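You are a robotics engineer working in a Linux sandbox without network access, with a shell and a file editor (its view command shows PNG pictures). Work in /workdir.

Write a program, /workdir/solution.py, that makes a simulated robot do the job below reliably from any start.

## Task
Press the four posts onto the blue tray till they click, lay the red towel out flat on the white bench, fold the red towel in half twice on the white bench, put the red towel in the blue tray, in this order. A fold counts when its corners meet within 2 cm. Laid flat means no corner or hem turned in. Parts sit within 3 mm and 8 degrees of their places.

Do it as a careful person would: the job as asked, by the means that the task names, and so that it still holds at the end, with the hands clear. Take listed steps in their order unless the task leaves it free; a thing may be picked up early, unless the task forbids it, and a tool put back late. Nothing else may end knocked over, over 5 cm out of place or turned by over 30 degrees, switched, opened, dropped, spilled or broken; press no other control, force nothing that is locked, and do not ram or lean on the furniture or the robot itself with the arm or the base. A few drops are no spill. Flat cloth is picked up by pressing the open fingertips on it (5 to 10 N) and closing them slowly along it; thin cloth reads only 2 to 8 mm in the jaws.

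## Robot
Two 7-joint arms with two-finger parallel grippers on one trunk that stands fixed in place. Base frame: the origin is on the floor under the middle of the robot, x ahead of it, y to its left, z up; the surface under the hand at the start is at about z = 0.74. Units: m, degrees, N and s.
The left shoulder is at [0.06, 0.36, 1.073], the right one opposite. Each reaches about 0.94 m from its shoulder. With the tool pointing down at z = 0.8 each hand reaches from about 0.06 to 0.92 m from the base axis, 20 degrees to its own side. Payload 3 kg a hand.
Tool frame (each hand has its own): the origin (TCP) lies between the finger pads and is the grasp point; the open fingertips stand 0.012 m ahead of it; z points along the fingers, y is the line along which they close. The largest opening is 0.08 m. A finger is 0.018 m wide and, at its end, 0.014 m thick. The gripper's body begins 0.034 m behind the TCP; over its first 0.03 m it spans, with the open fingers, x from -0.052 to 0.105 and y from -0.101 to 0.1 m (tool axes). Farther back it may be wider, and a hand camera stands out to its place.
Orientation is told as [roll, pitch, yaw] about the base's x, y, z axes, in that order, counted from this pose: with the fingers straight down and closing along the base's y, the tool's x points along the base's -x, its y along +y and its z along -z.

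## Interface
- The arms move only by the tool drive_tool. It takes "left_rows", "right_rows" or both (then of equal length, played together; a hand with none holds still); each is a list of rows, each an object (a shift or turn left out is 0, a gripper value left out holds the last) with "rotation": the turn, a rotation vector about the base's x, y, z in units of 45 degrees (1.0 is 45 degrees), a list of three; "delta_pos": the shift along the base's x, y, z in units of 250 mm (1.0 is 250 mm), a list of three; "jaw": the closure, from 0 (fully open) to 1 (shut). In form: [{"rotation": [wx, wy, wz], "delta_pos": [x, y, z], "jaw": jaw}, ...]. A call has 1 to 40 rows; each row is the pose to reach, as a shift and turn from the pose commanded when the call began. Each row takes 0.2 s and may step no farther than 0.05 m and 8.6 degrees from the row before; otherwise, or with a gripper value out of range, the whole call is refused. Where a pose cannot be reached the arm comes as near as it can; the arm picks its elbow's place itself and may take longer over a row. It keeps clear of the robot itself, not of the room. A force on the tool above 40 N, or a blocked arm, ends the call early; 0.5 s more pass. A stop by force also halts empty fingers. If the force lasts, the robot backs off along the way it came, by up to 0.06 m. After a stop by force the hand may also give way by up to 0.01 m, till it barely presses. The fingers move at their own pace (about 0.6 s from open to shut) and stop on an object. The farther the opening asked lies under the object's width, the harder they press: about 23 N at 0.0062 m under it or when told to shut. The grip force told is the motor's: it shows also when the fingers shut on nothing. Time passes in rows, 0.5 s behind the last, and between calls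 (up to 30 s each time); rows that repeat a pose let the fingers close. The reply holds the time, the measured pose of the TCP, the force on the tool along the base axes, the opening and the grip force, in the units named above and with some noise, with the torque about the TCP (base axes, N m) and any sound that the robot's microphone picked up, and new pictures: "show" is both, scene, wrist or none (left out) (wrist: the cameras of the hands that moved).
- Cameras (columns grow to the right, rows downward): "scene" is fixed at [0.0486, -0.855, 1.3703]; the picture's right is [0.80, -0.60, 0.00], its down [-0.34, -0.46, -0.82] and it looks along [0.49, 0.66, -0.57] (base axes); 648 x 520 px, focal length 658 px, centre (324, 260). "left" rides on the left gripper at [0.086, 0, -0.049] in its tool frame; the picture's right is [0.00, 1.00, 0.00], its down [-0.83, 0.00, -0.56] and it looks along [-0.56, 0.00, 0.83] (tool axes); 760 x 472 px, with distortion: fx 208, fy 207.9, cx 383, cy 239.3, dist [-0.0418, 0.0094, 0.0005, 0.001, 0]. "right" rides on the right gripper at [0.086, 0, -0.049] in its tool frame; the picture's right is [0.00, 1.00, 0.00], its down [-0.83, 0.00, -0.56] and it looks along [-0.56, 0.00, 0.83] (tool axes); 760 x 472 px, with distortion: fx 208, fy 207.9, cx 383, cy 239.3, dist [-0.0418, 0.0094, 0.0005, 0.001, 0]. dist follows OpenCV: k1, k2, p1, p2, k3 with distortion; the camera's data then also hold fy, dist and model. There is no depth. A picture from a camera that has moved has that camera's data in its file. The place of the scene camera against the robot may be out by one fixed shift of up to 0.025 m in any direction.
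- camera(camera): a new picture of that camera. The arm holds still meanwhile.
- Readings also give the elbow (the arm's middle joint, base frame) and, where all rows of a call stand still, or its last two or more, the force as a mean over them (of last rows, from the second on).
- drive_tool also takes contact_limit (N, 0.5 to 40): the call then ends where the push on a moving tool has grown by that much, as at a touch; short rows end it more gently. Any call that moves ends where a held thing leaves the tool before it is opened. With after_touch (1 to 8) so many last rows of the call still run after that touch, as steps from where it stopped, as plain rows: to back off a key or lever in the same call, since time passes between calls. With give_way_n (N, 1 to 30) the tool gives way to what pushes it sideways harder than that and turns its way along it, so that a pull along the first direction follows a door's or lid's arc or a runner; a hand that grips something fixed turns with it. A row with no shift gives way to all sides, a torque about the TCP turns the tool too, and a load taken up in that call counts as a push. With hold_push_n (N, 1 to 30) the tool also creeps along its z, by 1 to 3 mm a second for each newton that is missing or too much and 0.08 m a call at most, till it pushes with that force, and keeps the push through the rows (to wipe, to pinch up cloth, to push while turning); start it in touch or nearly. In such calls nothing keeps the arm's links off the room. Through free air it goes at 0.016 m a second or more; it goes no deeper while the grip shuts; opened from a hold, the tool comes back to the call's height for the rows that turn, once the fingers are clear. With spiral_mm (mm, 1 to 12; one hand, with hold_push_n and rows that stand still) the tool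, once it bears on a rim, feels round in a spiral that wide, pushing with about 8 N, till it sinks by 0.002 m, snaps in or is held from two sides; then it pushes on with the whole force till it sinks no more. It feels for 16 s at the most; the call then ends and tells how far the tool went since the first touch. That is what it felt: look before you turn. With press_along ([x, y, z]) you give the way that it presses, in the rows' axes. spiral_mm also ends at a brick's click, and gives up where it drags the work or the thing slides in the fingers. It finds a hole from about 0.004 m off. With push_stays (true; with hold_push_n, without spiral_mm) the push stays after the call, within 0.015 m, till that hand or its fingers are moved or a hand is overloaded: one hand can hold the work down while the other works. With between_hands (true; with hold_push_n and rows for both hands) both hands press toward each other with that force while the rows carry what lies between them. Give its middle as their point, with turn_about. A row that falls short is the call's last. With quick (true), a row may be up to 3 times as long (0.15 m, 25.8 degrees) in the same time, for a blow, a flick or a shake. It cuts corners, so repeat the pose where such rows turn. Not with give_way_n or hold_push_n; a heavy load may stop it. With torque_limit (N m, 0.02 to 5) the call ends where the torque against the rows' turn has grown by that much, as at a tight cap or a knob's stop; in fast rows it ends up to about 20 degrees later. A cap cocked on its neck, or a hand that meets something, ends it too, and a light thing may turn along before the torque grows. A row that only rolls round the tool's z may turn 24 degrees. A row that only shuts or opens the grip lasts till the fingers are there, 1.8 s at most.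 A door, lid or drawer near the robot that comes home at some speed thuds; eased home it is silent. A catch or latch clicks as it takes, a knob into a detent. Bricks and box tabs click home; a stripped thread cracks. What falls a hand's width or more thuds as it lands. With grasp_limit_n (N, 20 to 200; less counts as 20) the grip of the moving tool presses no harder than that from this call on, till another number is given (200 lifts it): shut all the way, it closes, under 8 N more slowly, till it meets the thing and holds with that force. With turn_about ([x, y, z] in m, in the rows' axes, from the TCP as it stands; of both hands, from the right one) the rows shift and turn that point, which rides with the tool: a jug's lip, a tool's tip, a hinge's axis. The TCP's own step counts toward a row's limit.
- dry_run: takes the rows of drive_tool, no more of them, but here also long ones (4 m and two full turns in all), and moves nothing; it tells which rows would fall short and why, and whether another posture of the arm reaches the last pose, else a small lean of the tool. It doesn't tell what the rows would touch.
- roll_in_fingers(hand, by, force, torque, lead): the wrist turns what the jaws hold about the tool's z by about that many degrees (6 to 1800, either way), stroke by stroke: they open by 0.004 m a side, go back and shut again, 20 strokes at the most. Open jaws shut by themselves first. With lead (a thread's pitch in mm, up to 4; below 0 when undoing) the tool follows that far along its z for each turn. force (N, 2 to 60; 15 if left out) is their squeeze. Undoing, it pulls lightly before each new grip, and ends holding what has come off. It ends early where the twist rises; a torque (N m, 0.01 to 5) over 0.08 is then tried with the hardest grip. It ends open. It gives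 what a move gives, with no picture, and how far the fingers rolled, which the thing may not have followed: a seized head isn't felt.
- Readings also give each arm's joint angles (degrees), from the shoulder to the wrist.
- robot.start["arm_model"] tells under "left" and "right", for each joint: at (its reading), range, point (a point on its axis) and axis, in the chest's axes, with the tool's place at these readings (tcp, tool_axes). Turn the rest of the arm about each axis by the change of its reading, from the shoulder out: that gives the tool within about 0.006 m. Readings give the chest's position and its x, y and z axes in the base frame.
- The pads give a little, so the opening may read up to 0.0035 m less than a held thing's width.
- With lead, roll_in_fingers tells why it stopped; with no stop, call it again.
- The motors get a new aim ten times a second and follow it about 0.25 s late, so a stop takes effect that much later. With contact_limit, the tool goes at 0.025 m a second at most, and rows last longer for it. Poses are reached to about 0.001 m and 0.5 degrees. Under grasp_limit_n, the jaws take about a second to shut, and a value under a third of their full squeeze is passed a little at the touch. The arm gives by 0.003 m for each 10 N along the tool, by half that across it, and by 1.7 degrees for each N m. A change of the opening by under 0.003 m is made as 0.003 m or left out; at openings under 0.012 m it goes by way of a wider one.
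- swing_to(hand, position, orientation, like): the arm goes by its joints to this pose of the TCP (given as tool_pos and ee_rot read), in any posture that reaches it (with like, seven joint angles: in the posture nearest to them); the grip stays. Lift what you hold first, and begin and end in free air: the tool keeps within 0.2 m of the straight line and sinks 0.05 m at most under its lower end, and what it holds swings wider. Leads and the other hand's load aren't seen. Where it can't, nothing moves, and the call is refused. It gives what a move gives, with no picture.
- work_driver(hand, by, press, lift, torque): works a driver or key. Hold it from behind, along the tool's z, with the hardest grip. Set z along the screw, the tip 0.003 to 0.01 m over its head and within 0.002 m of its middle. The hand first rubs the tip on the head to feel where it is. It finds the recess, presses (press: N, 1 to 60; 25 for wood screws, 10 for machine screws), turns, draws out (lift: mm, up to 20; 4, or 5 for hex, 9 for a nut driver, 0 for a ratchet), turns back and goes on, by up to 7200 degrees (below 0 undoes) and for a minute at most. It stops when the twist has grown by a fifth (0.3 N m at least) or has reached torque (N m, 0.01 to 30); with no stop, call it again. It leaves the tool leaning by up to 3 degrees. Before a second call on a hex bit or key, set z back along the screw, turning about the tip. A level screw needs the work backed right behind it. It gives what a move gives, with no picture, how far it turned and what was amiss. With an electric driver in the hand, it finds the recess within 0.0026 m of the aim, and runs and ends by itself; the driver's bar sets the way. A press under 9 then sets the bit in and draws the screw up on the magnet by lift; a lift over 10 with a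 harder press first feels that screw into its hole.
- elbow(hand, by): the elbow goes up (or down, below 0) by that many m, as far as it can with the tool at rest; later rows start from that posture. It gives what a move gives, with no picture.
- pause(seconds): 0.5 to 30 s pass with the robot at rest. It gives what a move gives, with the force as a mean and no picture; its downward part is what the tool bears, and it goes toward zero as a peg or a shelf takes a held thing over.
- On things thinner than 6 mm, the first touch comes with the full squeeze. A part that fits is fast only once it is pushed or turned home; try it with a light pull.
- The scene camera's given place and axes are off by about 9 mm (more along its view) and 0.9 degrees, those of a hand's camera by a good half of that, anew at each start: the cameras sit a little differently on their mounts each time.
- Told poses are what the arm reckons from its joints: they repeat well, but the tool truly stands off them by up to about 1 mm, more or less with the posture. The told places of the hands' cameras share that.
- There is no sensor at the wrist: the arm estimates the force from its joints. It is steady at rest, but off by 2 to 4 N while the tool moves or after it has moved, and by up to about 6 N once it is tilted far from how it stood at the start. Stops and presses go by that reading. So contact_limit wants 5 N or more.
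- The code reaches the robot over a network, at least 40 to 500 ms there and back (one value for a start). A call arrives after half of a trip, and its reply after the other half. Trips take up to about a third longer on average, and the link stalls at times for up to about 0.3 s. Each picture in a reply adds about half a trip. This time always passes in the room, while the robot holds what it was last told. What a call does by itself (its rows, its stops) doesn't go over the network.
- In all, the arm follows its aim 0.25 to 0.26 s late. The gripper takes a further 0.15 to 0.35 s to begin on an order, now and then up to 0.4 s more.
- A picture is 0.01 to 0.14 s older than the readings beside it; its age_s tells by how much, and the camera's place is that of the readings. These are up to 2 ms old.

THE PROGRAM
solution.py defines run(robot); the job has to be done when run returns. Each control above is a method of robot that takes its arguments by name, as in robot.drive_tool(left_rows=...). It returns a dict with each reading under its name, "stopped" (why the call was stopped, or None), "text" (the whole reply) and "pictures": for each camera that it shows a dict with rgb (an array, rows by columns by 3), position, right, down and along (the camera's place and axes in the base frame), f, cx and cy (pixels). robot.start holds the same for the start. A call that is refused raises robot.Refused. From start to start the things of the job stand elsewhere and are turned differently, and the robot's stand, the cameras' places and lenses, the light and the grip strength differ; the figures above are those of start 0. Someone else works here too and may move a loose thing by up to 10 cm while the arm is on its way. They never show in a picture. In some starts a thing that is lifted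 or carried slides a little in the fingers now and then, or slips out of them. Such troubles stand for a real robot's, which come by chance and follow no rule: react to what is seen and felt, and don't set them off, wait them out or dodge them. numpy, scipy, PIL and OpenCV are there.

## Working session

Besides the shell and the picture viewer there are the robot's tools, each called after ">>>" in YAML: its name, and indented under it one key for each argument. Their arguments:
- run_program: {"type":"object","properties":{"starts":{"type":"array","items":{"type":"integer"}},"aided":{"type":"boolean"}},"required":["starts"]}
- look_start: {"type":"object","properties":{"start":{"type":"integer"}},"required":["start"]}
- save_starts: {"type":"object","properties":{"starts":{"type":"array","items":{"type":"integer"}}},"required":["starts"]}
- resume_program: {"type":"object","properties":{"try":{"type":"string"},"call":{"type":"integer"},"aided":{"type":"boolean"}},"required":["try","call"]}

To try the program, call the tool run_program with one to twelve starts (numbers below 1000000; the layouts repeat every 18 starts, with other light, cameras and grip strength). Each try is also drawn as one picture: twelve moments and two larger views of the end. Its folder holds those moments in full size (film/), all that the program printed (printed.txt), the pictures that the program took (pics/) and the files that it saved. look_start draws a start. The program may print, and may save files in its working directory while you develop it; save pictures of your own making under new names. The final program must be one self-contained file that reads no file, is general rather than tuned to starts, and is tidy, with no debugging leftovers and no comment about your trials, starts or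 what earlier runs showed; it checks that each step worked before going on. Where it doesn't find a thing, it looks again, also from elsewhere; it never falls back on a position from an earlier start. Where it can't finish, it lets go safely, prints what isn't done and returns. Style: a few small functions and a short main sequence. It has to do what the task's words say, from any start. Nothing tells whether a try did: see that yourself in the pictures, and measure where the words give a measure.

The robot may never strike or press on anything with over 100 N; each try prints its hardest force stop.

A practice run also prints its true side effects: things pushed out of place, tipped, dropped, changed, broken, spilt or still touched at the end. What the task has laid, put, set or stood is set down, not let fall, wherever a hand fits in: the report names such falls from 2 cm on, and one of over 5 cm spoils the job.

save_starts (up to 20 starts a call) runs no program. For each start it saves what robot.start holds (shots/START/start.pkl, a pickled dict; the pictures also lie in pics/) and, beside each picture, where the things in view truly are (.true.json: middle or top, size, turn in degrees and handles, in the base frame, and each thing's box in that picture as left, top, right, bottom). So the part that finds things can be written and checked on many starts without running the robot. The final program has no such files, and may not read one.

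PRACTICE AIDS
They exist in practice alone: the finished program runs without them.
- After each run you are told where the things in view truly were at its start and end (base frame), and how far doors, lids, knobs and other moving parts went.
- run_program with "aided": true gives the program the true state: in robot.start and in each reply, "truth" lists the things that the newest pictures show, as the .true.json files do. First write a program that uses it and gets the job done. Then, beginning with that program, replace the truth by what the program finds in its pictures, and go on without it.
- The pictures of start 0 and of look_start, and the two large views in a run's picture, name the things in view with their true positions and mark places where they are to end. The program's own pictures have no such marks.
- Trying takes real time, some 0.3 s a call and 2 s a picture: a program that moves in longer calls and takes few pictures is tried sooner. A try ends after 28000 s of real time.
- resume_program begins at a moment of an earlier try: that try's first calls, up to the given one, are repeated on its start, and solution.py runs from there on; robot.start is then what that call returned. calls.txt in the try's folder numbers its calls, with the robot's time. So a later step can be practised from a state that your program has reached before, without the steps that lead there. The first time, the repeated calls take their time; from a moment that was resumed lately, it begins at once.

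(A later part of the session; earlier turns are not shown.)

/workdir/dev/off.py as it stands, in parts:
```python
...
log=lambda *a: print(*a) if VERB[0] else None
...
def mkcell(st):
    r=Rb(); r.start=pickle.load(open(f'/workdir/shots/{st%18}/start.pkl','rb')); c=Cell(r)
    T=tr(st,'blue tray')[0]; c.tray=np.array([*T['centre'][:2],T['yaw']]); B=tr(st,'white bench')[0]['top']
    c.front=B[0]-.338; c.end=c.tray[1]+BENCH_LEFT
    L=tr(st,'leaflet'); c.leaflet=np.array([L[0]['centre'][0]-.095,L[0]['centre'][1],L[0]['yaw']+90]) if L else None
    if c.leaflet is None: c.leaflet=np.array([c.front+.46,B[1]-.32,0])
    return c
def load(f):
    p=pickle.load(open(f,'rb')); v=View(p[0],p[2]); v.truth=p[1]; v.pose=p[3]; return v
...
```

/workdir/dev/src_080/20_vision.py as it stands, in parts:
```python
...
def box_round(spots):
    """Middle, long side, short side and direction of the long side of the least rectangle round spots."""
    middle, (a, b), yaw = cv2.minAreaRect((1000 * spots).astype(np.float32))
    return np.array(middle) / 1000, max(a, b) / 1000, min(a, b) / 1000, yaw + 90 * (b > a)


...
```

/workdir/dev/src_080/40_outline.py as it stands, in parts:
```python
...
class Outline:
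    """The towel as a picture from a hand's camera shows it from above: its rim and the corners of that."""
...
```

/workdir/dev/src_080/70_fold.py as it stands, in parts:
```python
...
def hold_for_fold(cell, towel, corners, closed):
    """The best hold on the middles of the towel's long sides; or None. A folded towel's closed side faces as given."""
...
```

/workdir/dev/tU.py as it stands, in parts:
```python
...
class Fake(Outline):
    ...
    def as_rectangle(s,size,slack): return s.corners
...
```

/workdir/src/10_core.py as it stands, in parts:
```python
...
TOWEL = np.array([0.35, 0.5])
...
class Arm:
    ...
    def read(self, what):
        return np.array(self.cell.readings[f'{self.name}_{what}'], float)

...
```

View /workdir/v/a.png

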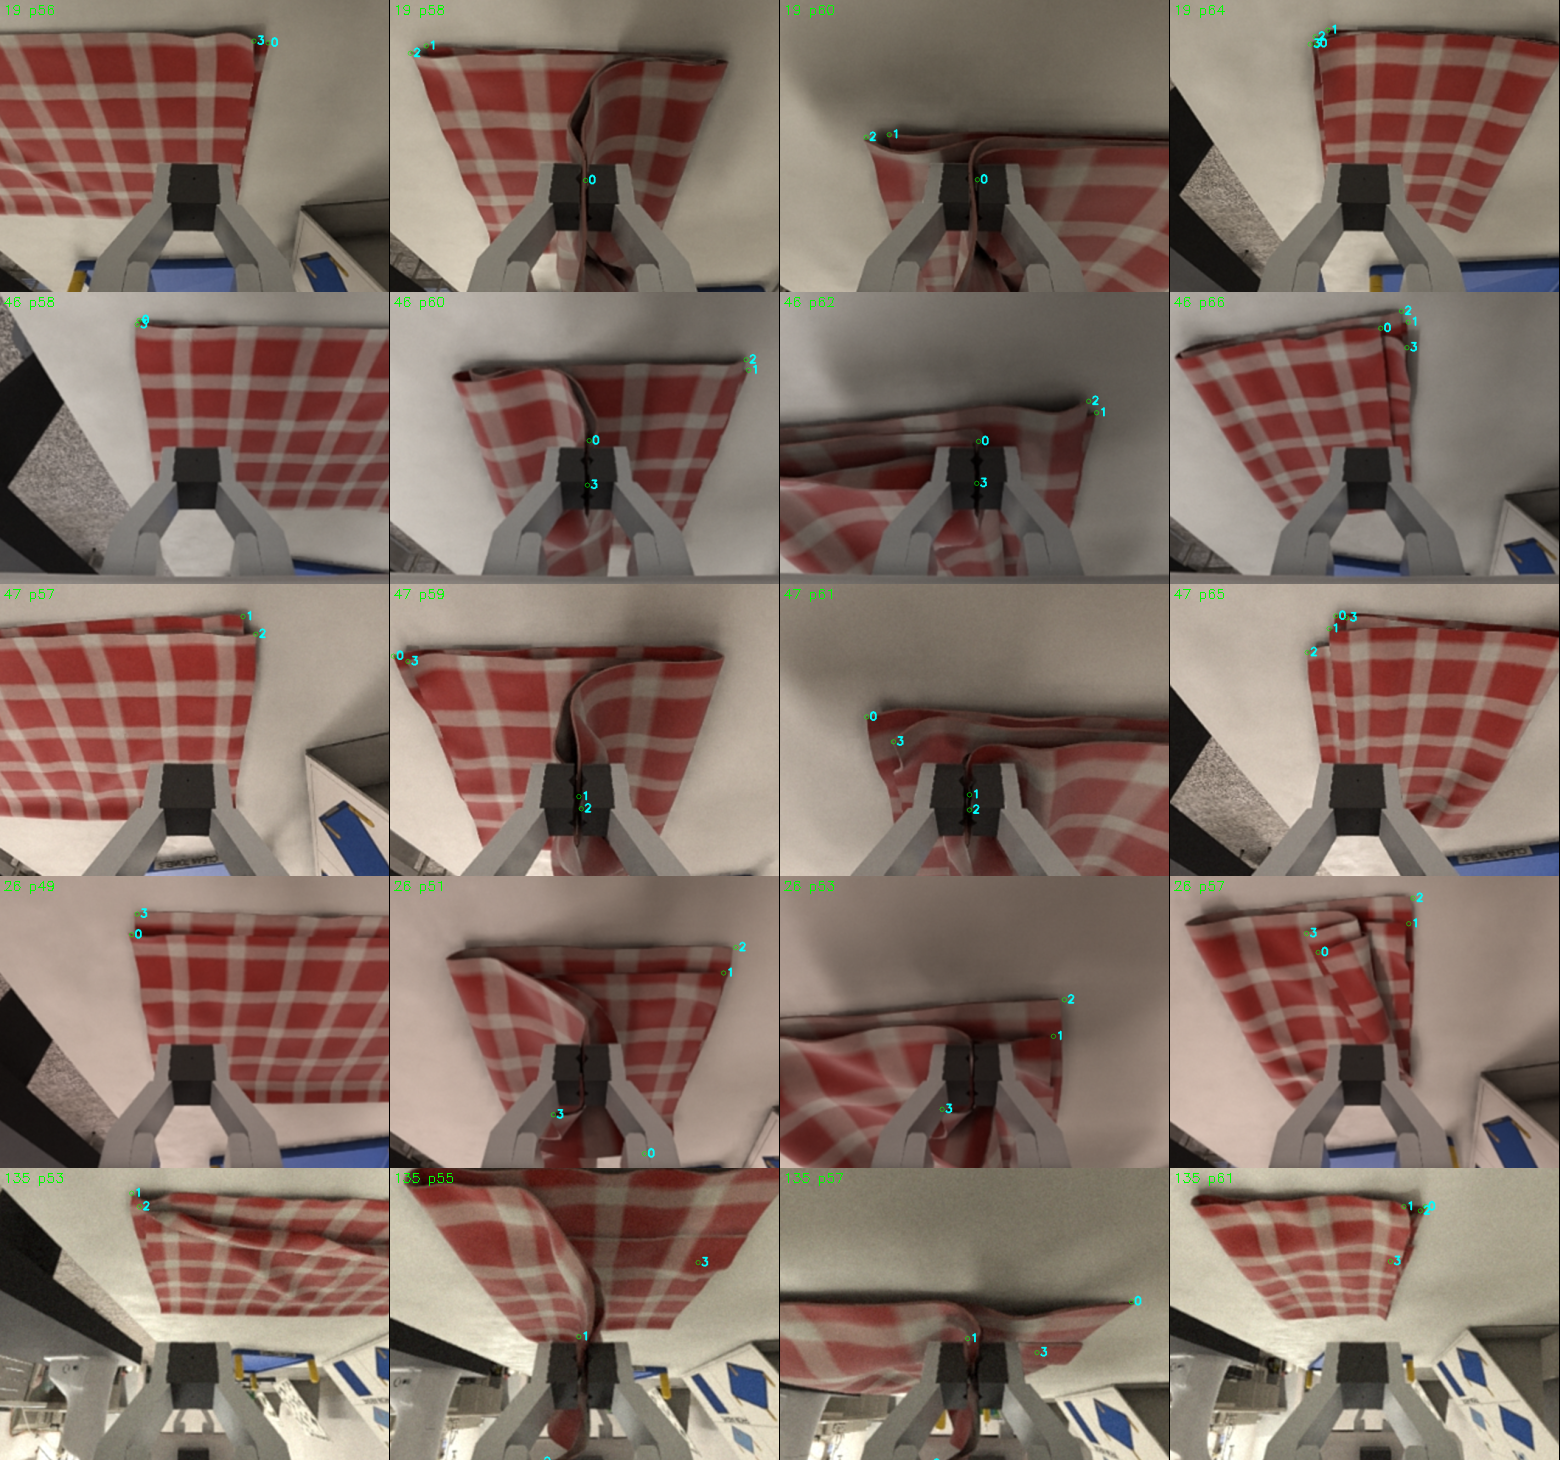

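```bash
cd /workdir; for s in 23 26 47 19; do echo == $s; sed -n '/STAGE fold1/,/STAGE fold2/p' runs/065_start$s/log.txt | grep -E "TOWEL|PINCH|AIM| t .* left|stopped" | sed -E "s/ q \[.*//; s/'stops so far[^']*', //" | cut -c1-210 | head -24; done
```

```text
== 23
1650   t 527.8 left [0.6494, 0.2562, 0.8661, -103.3, 0.2] F [-0.6, -1.9, 2.2] w 0.0 25.8
1655 AIM right 0 [0.007, -0.0037] 0.0029
1656 AIM left 0 [0.0007, -0.0013] 0.0009
1658   t 532.5 left [0.6497, 0.2563, 0.8659, -103.2, 0.2] F [0.4, -0.1, 1.3] w 0.056 0.0
1662   t 534.6 left [0.6776, 0.2486, 0.7616, -103.2, 0.2] F [-1.4, -1.1, 1.3] w 0.056 0.0
1702   t 542.1 left [0.6513, 0.2551, 0.7546, -103.2, 0.1] F [-1.4, -3.5, 6.8] w 0.0018 32.6
1707   t 543.2 left [0.6498, 0.2557, 0.7628, -103.2, -0.2] F [-1.1, -1.2, 0.9] w 0.0018 33.5
1707 PINCH ['right', 'left'] [0.0035, 0.0018]
1707 TOWEL taken [[0.375, 0.316, 0.763], [0.659, 0.234, 0.755], [0.708, 0.249, 0.741], [0.373, 0.329, 0.753]] 0.48 0.771 {'03': 13, '12': 51}
1719   t 546.1 left [0.6991, 0.2445, 0.9117, -103.2, 0.3] F [-0.6, 0.3, 1.9] w 0.0018 33.0
1733   t 549.0 left [0.5765, 0.2732, 0.8259, -103.7, -0.2] F [0.2, 0.1, 2.0] w 0.0018 33.0
1738 TOWEL near [[0.497, 0.299, 0.761], [0.585, 0.251, 0.818], [0.718, 0.083, 0.741], [0.499, 0.309, 0.753]] 0.33 0.835 {'03': 10}
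1775   t 552.2 left [0.5329, 0.2912, 0.7635, -103.2, -0.2] F [0.8, -2.6, 2.9] w 0.0018 32.7
1784 TOWEL landed [[0.497, 0.301, 0.762], [0.541, 0.268, 0.755], [0.653, 0.065, 0.741], [0.5, 0.311, 0.753]] 0.3 0.775 {'01': 55, '03': 10, '13': 59}
1803   t 555.0 left [0.5326, 0.2914, 0.8037, -103.2, 0.3] F [-0.9, -0.2, 3.5] w 0.0199 0.0
1806 TOWEL released [[0.497, 0.301, 0.762], [0.557, 0.276, 0.747], [0.655, 0.064, 0.741], [0.5, 0.311, 0.753]] 0.3 0.775 {'01': 65, '03': 10, '13': 67}
1819   t 557.2 left [0.5695, 0.2819, 0.763, -103.3, -0.3] F [0.1, -1.2, 3.5] w 0.0 25.2
1868   t 561.4 left [0.5696, 0.2824, 0.7565, -103.2, -0.2] F [-0.1, -0.9, 5.5] w 0.0 25.3
1902   t 563.9 left [0.531, 0.2913, 0.7573, -103.3, -0.4] F [1.1, -2.1, 4.2] w 0.0798 0.4
1911   t 564.9 left [0.5304, 0.2915, 0.7912, -103.3, -0.5] F [0.8, -0.3, 0.2] w 0.0794 0.0
1913 TOWEL wiped [[0.48, 0.306, 0.757], [0.499, 0.289, 0.764], [0.632, 0.062, 0.741], [0.495, 0.311, 0.752]] 0.29 0.776 {'01': 25, '03': 16, '13': 22}
1919   t 566.9 left [0.5102, 0.2823, 0.7634, -103.2, 0.1] F [0.3, -3.6, 2.6] w 0.0 26.1
1955   t 571.1 left [0.51, 0.2821, 0.7574, -103.2, 0.0] F [-0.1, -3.7, 3.4] w 0.0 25.4
1981   t 572.7 left [0.5165, 0.2966, 0.7576, -103.2, 0.0] F [-0.3, -3.1, 2.4] w 0.0 25.4
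== 26
1501   t 437.0 left [0.5325, 0.3103, 0.8668, -101.8, -0.1] F [0.7, -0.7, -1.7] w 0.0 28.7
1505 AIM right 0 [-0.0039, -0.0029] 0.0006
1507 AIM left 0 [0.0027, 0.0046] 0.0037
1508   t 441.1 left [0.5325, 0.3105, 0.866, -101.8, -0.1] F [2.0, -0.7, -1.0] w 0.056 0.1
1512   t 443.1 left [0.5076, 0.3204, 0.762, -101.8, -0.1] F [0.2, -1.1, -0.7] w 0.056 0.1
1551   t 450.8 left [0.5352, 0.3144, 0.7534, -102.0, -0.1] F [-1.5, 2.2, 6.6] w 0.0019 13.6
1558   t 452.3 left [0.5349, 0.3151, 0.7628, -101.9, 0.0] F [0.2, -0.1, -3.1] w 0.0019 13.7
1558 PINCH ['right', 'left'] [0.0034, 0.0019]
1558 TOWEL taken [[0.494, 0.296, 0.79], [0.82, 0.245, 0.746], [0.827, 0.261, 0.741], [0.52, 0.308, 0.77]] 0.48 0.79 {'03': 29, '12': 17}
1578   t 455.1 left [0.533, 0.3137, 0.9107, -101.9, 0.0] F [2.1, -0.1, -3.0] w 0.0019 13.5
1592   t 457.8 left [0.6555, 0.2886, 0.8263, -101.4, -0.1] F [0.5, -1.3, 0.0] w 0.0019 12.9
1596 TOWEL near [[0.672, 0.24, 0.837], [0.745, 0.26, 0.745], [0.753, 0.276, 0.741], [0.64, 0.279, 0.834]] 0.27 0.838 {'01': 76, '02': 89, '03': 50, '12': 18}
1609   t 460.6 left [0.7081, 0.2679, 0.7632, -101.9, 0.0] F [0.6, -0.6, -0.6] w 0.0019 12.8
1613 TOWEL landed [[0.706, 0.245, 0.789], [0.742, 0.263, 0.745], [0.748, 0.28, 0.741], [0.693, 0.26, 0.77]] 0.24 0.789 {'01': 40, '02': 55, '03': 20, '12': 18, '13': 49, '23': 59}
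1622   t 462.8 left [0.7081, 0.2674, 0.8042, -101.9, -0.1] F [0.4, -1.2, -2.1] w 0.0198 0.0
1623 TOWEL released [[0.669, 0.259, 0.765], [0.742, 0.263, 0.745], [0.748, 0.279, 0.741], [0.672, 0.271, 0.748]] 0.24 0.779 {'01': 73, '02': 81, '03': 12, '12': 17, '13': 70, '23': 76}
1629   t 464.7 left [0.6708, 0.2755, 0.7628, -101.9, 0.0] F [0.5, -0.7, 0.6] w 0.0 32.3
1644   t 468.6 left [0.6715, 0.2761, 0.7569, -101.9, 0.4] F [-0.6, -0.3, 3.7] w 0.0 32.7
1658   t 471.0 left [0.7098, 0.2672, 0.757, -101.9, 0.3] F [0.8, 0.0, 1.8] w 0.0797 0.3
1663   t 472.1 left [0.7099, 0.2677, 0.7905, -101.9, 0.2] F [0.5, 0.4, -2.1] w 0.0795 0.0
1664 TOWEL wiped [[0.686, 0.252, 0.753], [0.758, 0.256, 0.745], [0.765, 0.272, 0.741], [0.681, 0.265, 0.747]] 0.24 0.771 {'01': 72, '02': 81, '03': 14, '12': 17, '13': 78, '23': 84}
1667   t 473.7 left [0.7241, 0.2505, 0.7638, -101.9, 0.1] F [1.2, -0.3, -0.1] w 0.0 32.3
1683   t 477.6 left [0.725, 0.2499, 0.7588, -101.9, 0.1] F [0.3, -1.2, 3.4] w 0.0 33.0
1694   t 479.2 left [0.7263, 0.2646, 0.7587, -101.9, 0.1] F [1.8, -3.7, 3.3] w 0.0 32.5
== 47
2643   t 705.8 left [0.7777, 0.2212, 0.8662, -104.4, 0.6] F [0.8, 0.1, -0.6] w 0.0 33.6
2648 AIM right 0 [0.0101, 0.0036] 0.0022
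2651 AIM left 0 None 0.0148
2654   t 711.7 left [0.778, 0.2207, 0.866, -104.3, 1.0] F [0.5, 0.9, -1.0] w 0.0564 0.1
2660   t 714.0 left [0.8058, 0.2156, 0.7625, -104.3, 1.0] F [0.6, 1.1, 0.6] w 0.0564 0.0
2714   t 721.5 left [0.7803, 0.2221, 0.7547, -104.2, 0.7] F [3.5, -0.6, 8.9] w 0.0032 35.9
2720   t 722.8 left [0.7787, 0.2227, 0.7618, -104.3, 0.8] F [1.1, 1.1, -0.4] w 0.0032 35.5
2720 PINCH ['right', 'left'] [0.004, 0.0032]
2720 TOWEL taken [[0.483, 0.294, 0.747], [0.78, 0.224, 0.76], [0.777, 0.214, 0.758], [0.492, 0.29, 0.75]] 0.46 0.773 {'03': 10, '12': 10}
2732   t 725.9 left [0.7761, 0.2182, 0.9105, -104.3, 0.8] F [-0.1, 0.8, -1.7] w 0.0032 35.8
2744   t 729.0 left [0.6557, 0.2487, 0.8258, -104.4, 0.1] F [2.2, 0.0, 0.6] w 0.0032 35.2
2749 TOWEL near [[0.556, 0.286, 0.747], [0.657, 0.25, 0.824], [0.655, 0.239, 0.822], [0.565, 0.282, 0.75]] 0.27 0.838 {'03': 10, '12': 11, '13': 97}
2760   t 732.9 left [0.588, 0.2593, 0.7661, -104.4, 0.2] F [1.4, -0.2, 5.2] w 0.0032 35.1
2784 TOWEL landed [[0.559, 0.288, 0.747], [0.589, 0.261, 0.764], [0.586, 0.25, 0.763], [0.568, 0.281, 0.754]] 0.25 0.778 {'01': 40, '02': 47, '03': 11, '12': 11, '13': 29, '23': 36}
2814   t 737.3 left [0.5871, 0.2597, 0.8035, -104.4, 0.2] F [1.4, 1.6, -1.3] w 0.02 0.0
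2816 TOWEL released [[0.559, 0.288, 0.748], [0.583, 0.261, 0.771], [0.594, 0.252, 0.771], [0.567, 0.282, 0.752]] 0.25 0.789 {'01': 36, '02': 50, '03': 10, '12': 14, '13': 26, '23': 40}
2822   t 740.0 left [0.6254, 0.2495, 0.7642, -104.4, 0.2] F [1.1, 0.7, 0.6] w 0.0 33.8
2834   t 744.5 left [0.6249, 0.2497, 0.7572, -104.4, 0.2] F [0.4, 1.5, 3.9] w 0.0 33.9
2866   t 747.2 left [0.587, 0.2591, 0.7576, -104.4, 0.3] F [2.8, 1.3, 3.7] w 0.08 0.4
2874   t 748.7 left [0.5858, 0.2595, 0.7903, -104.4, 0.2] F [1.2, 0.5, 0.2] w 0.08 0.1
2875 TOWEL wiped [[0.559, 0.288, 0.745], [0.551, 0.276, 0.742], [0.532, 0.268, 0.751], [0.566, 0.285, 0.745]] 0.27 0.764 {'01': 14, '02': 34, '03': 8, '12': 21, '13': 17, '23': 38}
2887   t 751.3 left [0.5672, 0.2509, 0.7629, -104.4, 0.1] F [1.8, 1.2, -0.1] w 0.0 33.4
2908   t 755.9 left [0.5671, 0.2507, 0.7577, -104.4, 0.1] F [0.4, 1.5, 3.2] w 0.0 34.6
2915   t 757.7 left [0.571, 0.2658, 0.7572, -104.4, 0.1] F [0.2, -2.0, 1.8] w 0.0 34.5
== 19
1659   t 562.1 left [0.7202, 0.2511, 0.8655, -98.6, 0.1] F [-0.1, 0.2, -1.0] w 0.0 21.2
1663 AIM right 0 [0.0021, 0.0036] 0.0072
1664 AIM left 0 [-0.0005, -0.0035] 0.0057
1666   t 566.9 left [0.7203, 0.2507, 0.8656, -98.5, 0.1] F [-0.4, 0.0, -0.5] w 0.0566 0.0
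1670   t 569.0 left [0.7478, 0.2433, 0.7623, -98.5, 0.1] F [-0.5, 0.2, -1.2] w 0.0566 0.0
1739   t 577.2 left [0.7203, 0.2466, 0.7549, -98.3, -0.2] F [0.9, -0.4, 4.6] w 0.0029 40.9
1758   t 578.8 left [0.7193, 0.2472, 0.7627, -98.3, -0.1] F [0.6, -0.7, -1.8] w 0.0029 41.2
1758 PINCH ['right', 'left'] [0.0036, 0.0029]
1758 TOWEL taken [[0.72, 0.244, 0.752], [0.425, 0.305, 0.742], [0.415, 0.302, 0.744], [0.713, 0.25, 0.792]] 0.46 0.792 {'03': 9, '12': 10}
1819   t 581.6 left [0.719, 0.2459, 0.9111, -98.8, -0.1] F [0.9, -0.6, -1.3] w 0.0029 41.0
1861   t 584.6 left [0.595, 0.2633, 0.8262, -98.2, 0.4] F [0.0, -0.1, -0.5] w 0.0029 41.3
1873 TOWEL near [[0.595, 0.26, 0.814], [0.506, 0.297, 0.742], [0.496, 0.295, 0.744], [0.592, 0.264, 0.855]] 0.26 0.855 {'01': 96, '03': 5, '12': 10}
1916   t 587.9 left [0.5381, 0.2799, 0.7639, -98.7, -0.2] F [-0.4, -0.2, 1.0] w 0.0031 40.9
1928 TOWEL landed [[0.539, 0.277, 0.753], [0.508, 0.298, 0.745], [0.498, 0.297, 0.744], [0.532, 0.282, 0.793]] 0.24 0.793 {'01': 37, '02': 46, '03': 9, '12': 10, '13': 29, '23': 37}
1982   t 591.9 left [0.5385, 0.2803, 0.8033, -98.7, -0.1] F [0.2, -0.7, -3.0] w 0.0202 0.0
1985 TOWEL released [[0.565, 0.281, 0.749], [0.507, 0.299, 0.742], [0.497, 0.297, 0.744], [0.56, 0.279, 0.78]] 0.24 0.78 {'01': 61, '02': 70, '03': 5, '12': 10, '13': 57, '23': 66}
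2002   t 594.0 left [0.5761, 0.2736, 0.7639, -98.7, -0.1] F [-0.3, 0.8, -0.9] w 0.0 31.5
2040   t 598.2 left [0.5763, 0.2739, 0.7584, -98.6, -0.3] F [-2.1, 0.2, 2.9] w 0.0 31.1
2077   t 600.6 left [0.5377, 0.2799, 0.7588, -98.4, -0.2] F [1.9, -1.6, 1.8] w 0.0797 0.1
2087   t 601.7 left [0.5357, 0.2799, 0.7914, -98.4, -0.3] F [-0.5, -0.1, -1.7] w 0.0797 0.1
2090 TOWEL wiped [[0.488, 0.29, 0.759], [0.495, 0.298, 0.741], [0.484, 0.295, 0.742], [0.487, 0.296, 0.759]] 0.26 0.759 {'01': 11, '02': 6, '03': 6, '12': 11, '13': 8, '23': 3}
2094   t 603.7 left [0.5181, 0.269, 0.7634, -98.8, -0.2] F [0.8, 0.5, -2.0] w 0.0 31.7
2127   t 607.8 left [0.5189, 0.2689, 0.7573, -98.7, -0.1] F [-1.4, -0.1, 3.5] w 0.0 31.4
2150   t 609.5 left [0.5215, 0.2835, 0.7576, -98.8, -0.1] F [-0.3, -3.4, 1.4] w 0.0 31.3
```

```bash
cd /workdir; cat dev/tU.py; cat > dev/tA7.py <<'E'
exec(open('/workdir/dev/off.py').read())
import time as tm
part=int(sys.argv[1])
for d in sorted(glob.glob('/workdir/runs/06[15]_*')+glob.glob('/workdir/runs/080_*'))[part::2]:
    L=open(d+'/log.txt').read().split('\n'); st=int(d.split('start')[1])
    i=[i for i,l in enumerate(L) if 'STAGE flat' in l]
    if not i: continue
    k=[x.split() for x in L[:i[0]] if ' kept ' in x][-1]
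    c=mkcell(st); c.fitted=[0,1,2,3]; v=load(d+'/p%03d_%s.pkl'%(int(k[2]),k[3])); t=Outline(c,v); cs=t.as_rectangle(TOWEL,.04); t0=tm.time()
    h=hold_for_fold(c,t,cs,None); m,_,_,yaw=box_round(t.rim)
    print(d.split('/')[-1],st%18,'front %.3f'%c.front,'mid',m.round(3),'lie %.0f'%yaw,h and (h.start.round(2),h.stations[-1].round(2),round(h.cost,1)),'%.0fs'%(tm.time()-t0),flush=True)
E
(python3 dev/tA7.py 0 > /tmp/a0 2>&1 & python3 dev/tA7.py 1 > /tmp/a1 2>&1; wait); cat /tmp/a0 /tmp/a1
```

```text
exec(open('/workdir/dev/off.py').read())
towel_truth=lambda *a:None
class Fake(Outline):
    def __init__(s,mid,axis,size):
        # axis: direction of long side
        s.middle=np.array(mid); s.size=np.array(size)
        s.corners=[Corner(mid+spin(axis)@(g*s.size[::-1]/2),axis+bearing(g),0,1) for g in ROUND]
        s.rim=np.array([c.tip for c in s.corners]); s.area=np.prod(size)
    def stripe_near(s,*a): return .007
    def as_rectangle(s,size,slack): return s.corners
def cellof(st):
    c=mkcell(st); c.end=tr(st,'white bench')[0]['top'][1]+.615; c.fitted=[0,1,2,3]; return c
def after(hold,depth):
    f=hold.stations[-1,3]; mid=hold.stations[-1,:2]-(depth/2-.014)*heading(f); return mid,f
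if __name__=='__main__':
  for st in map(int,sys.argv[1:]):
    c=cellof(st); t0=time.time()
    t=Fake(np.array([c.front+.25,c.tray[1]+.5]),90,TOWEL)
    h=best_hold(spreading(c,t,[(k,ANY_PINCH) for k in t.corners[1:3]],TOWEL[0]-.014,False)+spreading(c,t,[(k,ANY_PINCH) for k in (t.corners[3],t.corners[0])],TOWEL[0]-.014,False))
    if h is None: print(st,'no spread'); continue
    mid,f=after(h,.35); s='%2d flat (%.2f %.2f) %4d c%.1f t%.0f|'%(st,mid[0]-c.front,mid[1]-c.tray[1],f+90,h.cost,time.time()-t0)
    t=Fake(mid,f+90,TOWEL); t0=time.time()
    shift_towel=lambda cell,towel,lie,goal,turn:(Fake(goal,lie+turn,towel.size),lie+turn)
    closed=None
    for size,d in ((TOWEL,.25),(HALF,.175)):
        t0=time.time(); h=hold_for_fold(c,t,t.corners,closed)
        if h is None:
            t,closed=bring_in_reach(c,t,size,closed); s+=" SLID (%.2f %.2f) %s"%(t.middle[0]-c.front,t.middle[1]-c.tray[1],closed); h=hold_for_fold(c,t,t.corners,closed)
        if h is None: break
        mid,f=after(h,d); s+=' F from %4d to %4d (%.2f %.2f) c%.1f t%.0f|'%(h.start[3],f,mid[0]-c.front,mid[1]-c.tray[1],h.cost,time.time()-t0)
        t=Fake(mid,f+90,HALF); closed=f
    if h is None: print(s,'NONE',flush=True); continue
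    side=h.side; stn=way_in(c,side)[1]; goal,wanted=stn[0,:2]-TO_HEART*heading(stn[0,3]),stn[0,3]+side*HEART_ANGLE; lie=f+90*side
    print(s,'side %d way %.1f/%.1f slide %.2f turn %d'%(side,way_in(c,side)[0],way_in(c,-side)[0],np.linalg.norm(goal-mid),wrap(wanted-lie)),flush=True)
061_start22 4 front 0.305 mid [0.557 0.337] lie 79 None 1s
061_start25 7 front 0.455 mid [0.635 0.233] lie 90 None 10s
061_start28 10 front 0.405 mid [0.568 0.183] lie 83 (array([ 0.57,  0.18,  0.  , 83.5 ]), array([ 0.62,  0.3 ,  0.01, 90.  ]), np.float64(1.4)) 22s
061_start31 13 front 0.255 mid [0.526 0.289] lie 73 (array([ 0.53,  0.28,  0.  , 73.93]), array([ 0.53,  0.27,  0.01, 75.  ]), np.float64(2.8)) 19s
061_start33 15 front 0.405 mid [0.596 0.158] lie 90 (array([  0.59,   0.16,   0.  , -90.61]), array([  0.67,   0.04,   0.01, -75.  ]), np.float64(2.1)) 8s
065_start135 9 front 0.305 mid [0.556 0.145] lie 81 (array([ 0.55,  0.14,  0.  , 80.94]), array([ 0.52,  0.32,  0.01, 90.  ]), np.float64(2.0)) 16s
065_start23 5 front 0.255 mid [0.526 0.302] lie 79 (array([ 0.53,  0.3 ,  0.  , 78.47]), array([ 0.53,  0.26,  0.01, 75.  ]), np.float64(3.4)) 14s
065_start30 12 front 0.355 mid [0.6   0.318] lie 82 (array([ 0.6 ,  0.32,  0.  , 80.94]), array([ 0.57,  0.34,  0.01, 90.  ]), np.float64(3.2)) 5s
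065_start36 0 front 0.255 mid [0.533 0.155] lie 70 (array([ 0.53,  0.16,  0.  , 67.33]), array([ 0.53,  0.26,  0.01, 75.  ]), np.float64(2.7)) 19s
065_start46 10 front 0.405 mid [0.654 0.204] lie 80 None 16s
061_start21 3 front 0.255 mid [0.492 0.271] lie 84 (array([ 0.49,  0.27,  0.  , 84.19]), array([ 0.48,  0.33,  0.01, 90.  ]), np.float64(2.4)) 8s
061_start24 6 front 0.305 mid [0.547 0.312] lie 79 (array([ 0.55,  0.31,  0.  , 79.71]), array([ 0.52,  0.33,  0.01, 90.  ]), np.float64(3.0)) 7s
061_start29 11 front 0.405 mid [0.592 0.215] lie 92 (array([  0.59,   0.22,   0.  , -87.1 ]), array([  0.71,   0.04,   0.01, -60.  ]), np.float64(2.2)) 7s
061_start32 14 front 0.405 mid [0.597 0.331] lie 90 (array([ 0.6 ,  0.33,  0.  , 90.15]), array([ 0.62,  0.33,  0.01, 90.  ]), np.float64(2.0)) 7s
061_start34 16 front 0.355 mid [0.591 0.213] lie 81 (array([ 0.59,  0.21,  0.  , 82.07]), array([ 0.57,  0.31,  0.01, 90.  ]), np.float64(1.6)) 20s
065_start19 1 front 0.355 mid [0.588 0.249] lie 82 (array([ 0.59,  0.25,  0.  , 81.83]), array([ 0.57,  0.32,  0.01, 90.  ]), np.float64(1.9)) 5s
065_start26 8 front 0.355 mid [0.612 0.258] lie 76 (array([ 0.61,  0.26,  0.  , 78.35]), array([ 0.62,  0.26,  0.01, 75.  ]), np.float64(3.5)) 20s
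065_start47 11 front 0.405 mid [0.647 0.216] lie 76 None 14s
080_start7 7 front 0.455 mid [0.667 0.202] lie 86 None 8s
080_start9 9 front 0.305 mid [0.573 0.146] lie 93 (array([  0.57,   0.15,   0.  , -87.39]), array([  0.58,  -0.02,   0.01, -75.  ]), np.float64(1.6)) 5s
```

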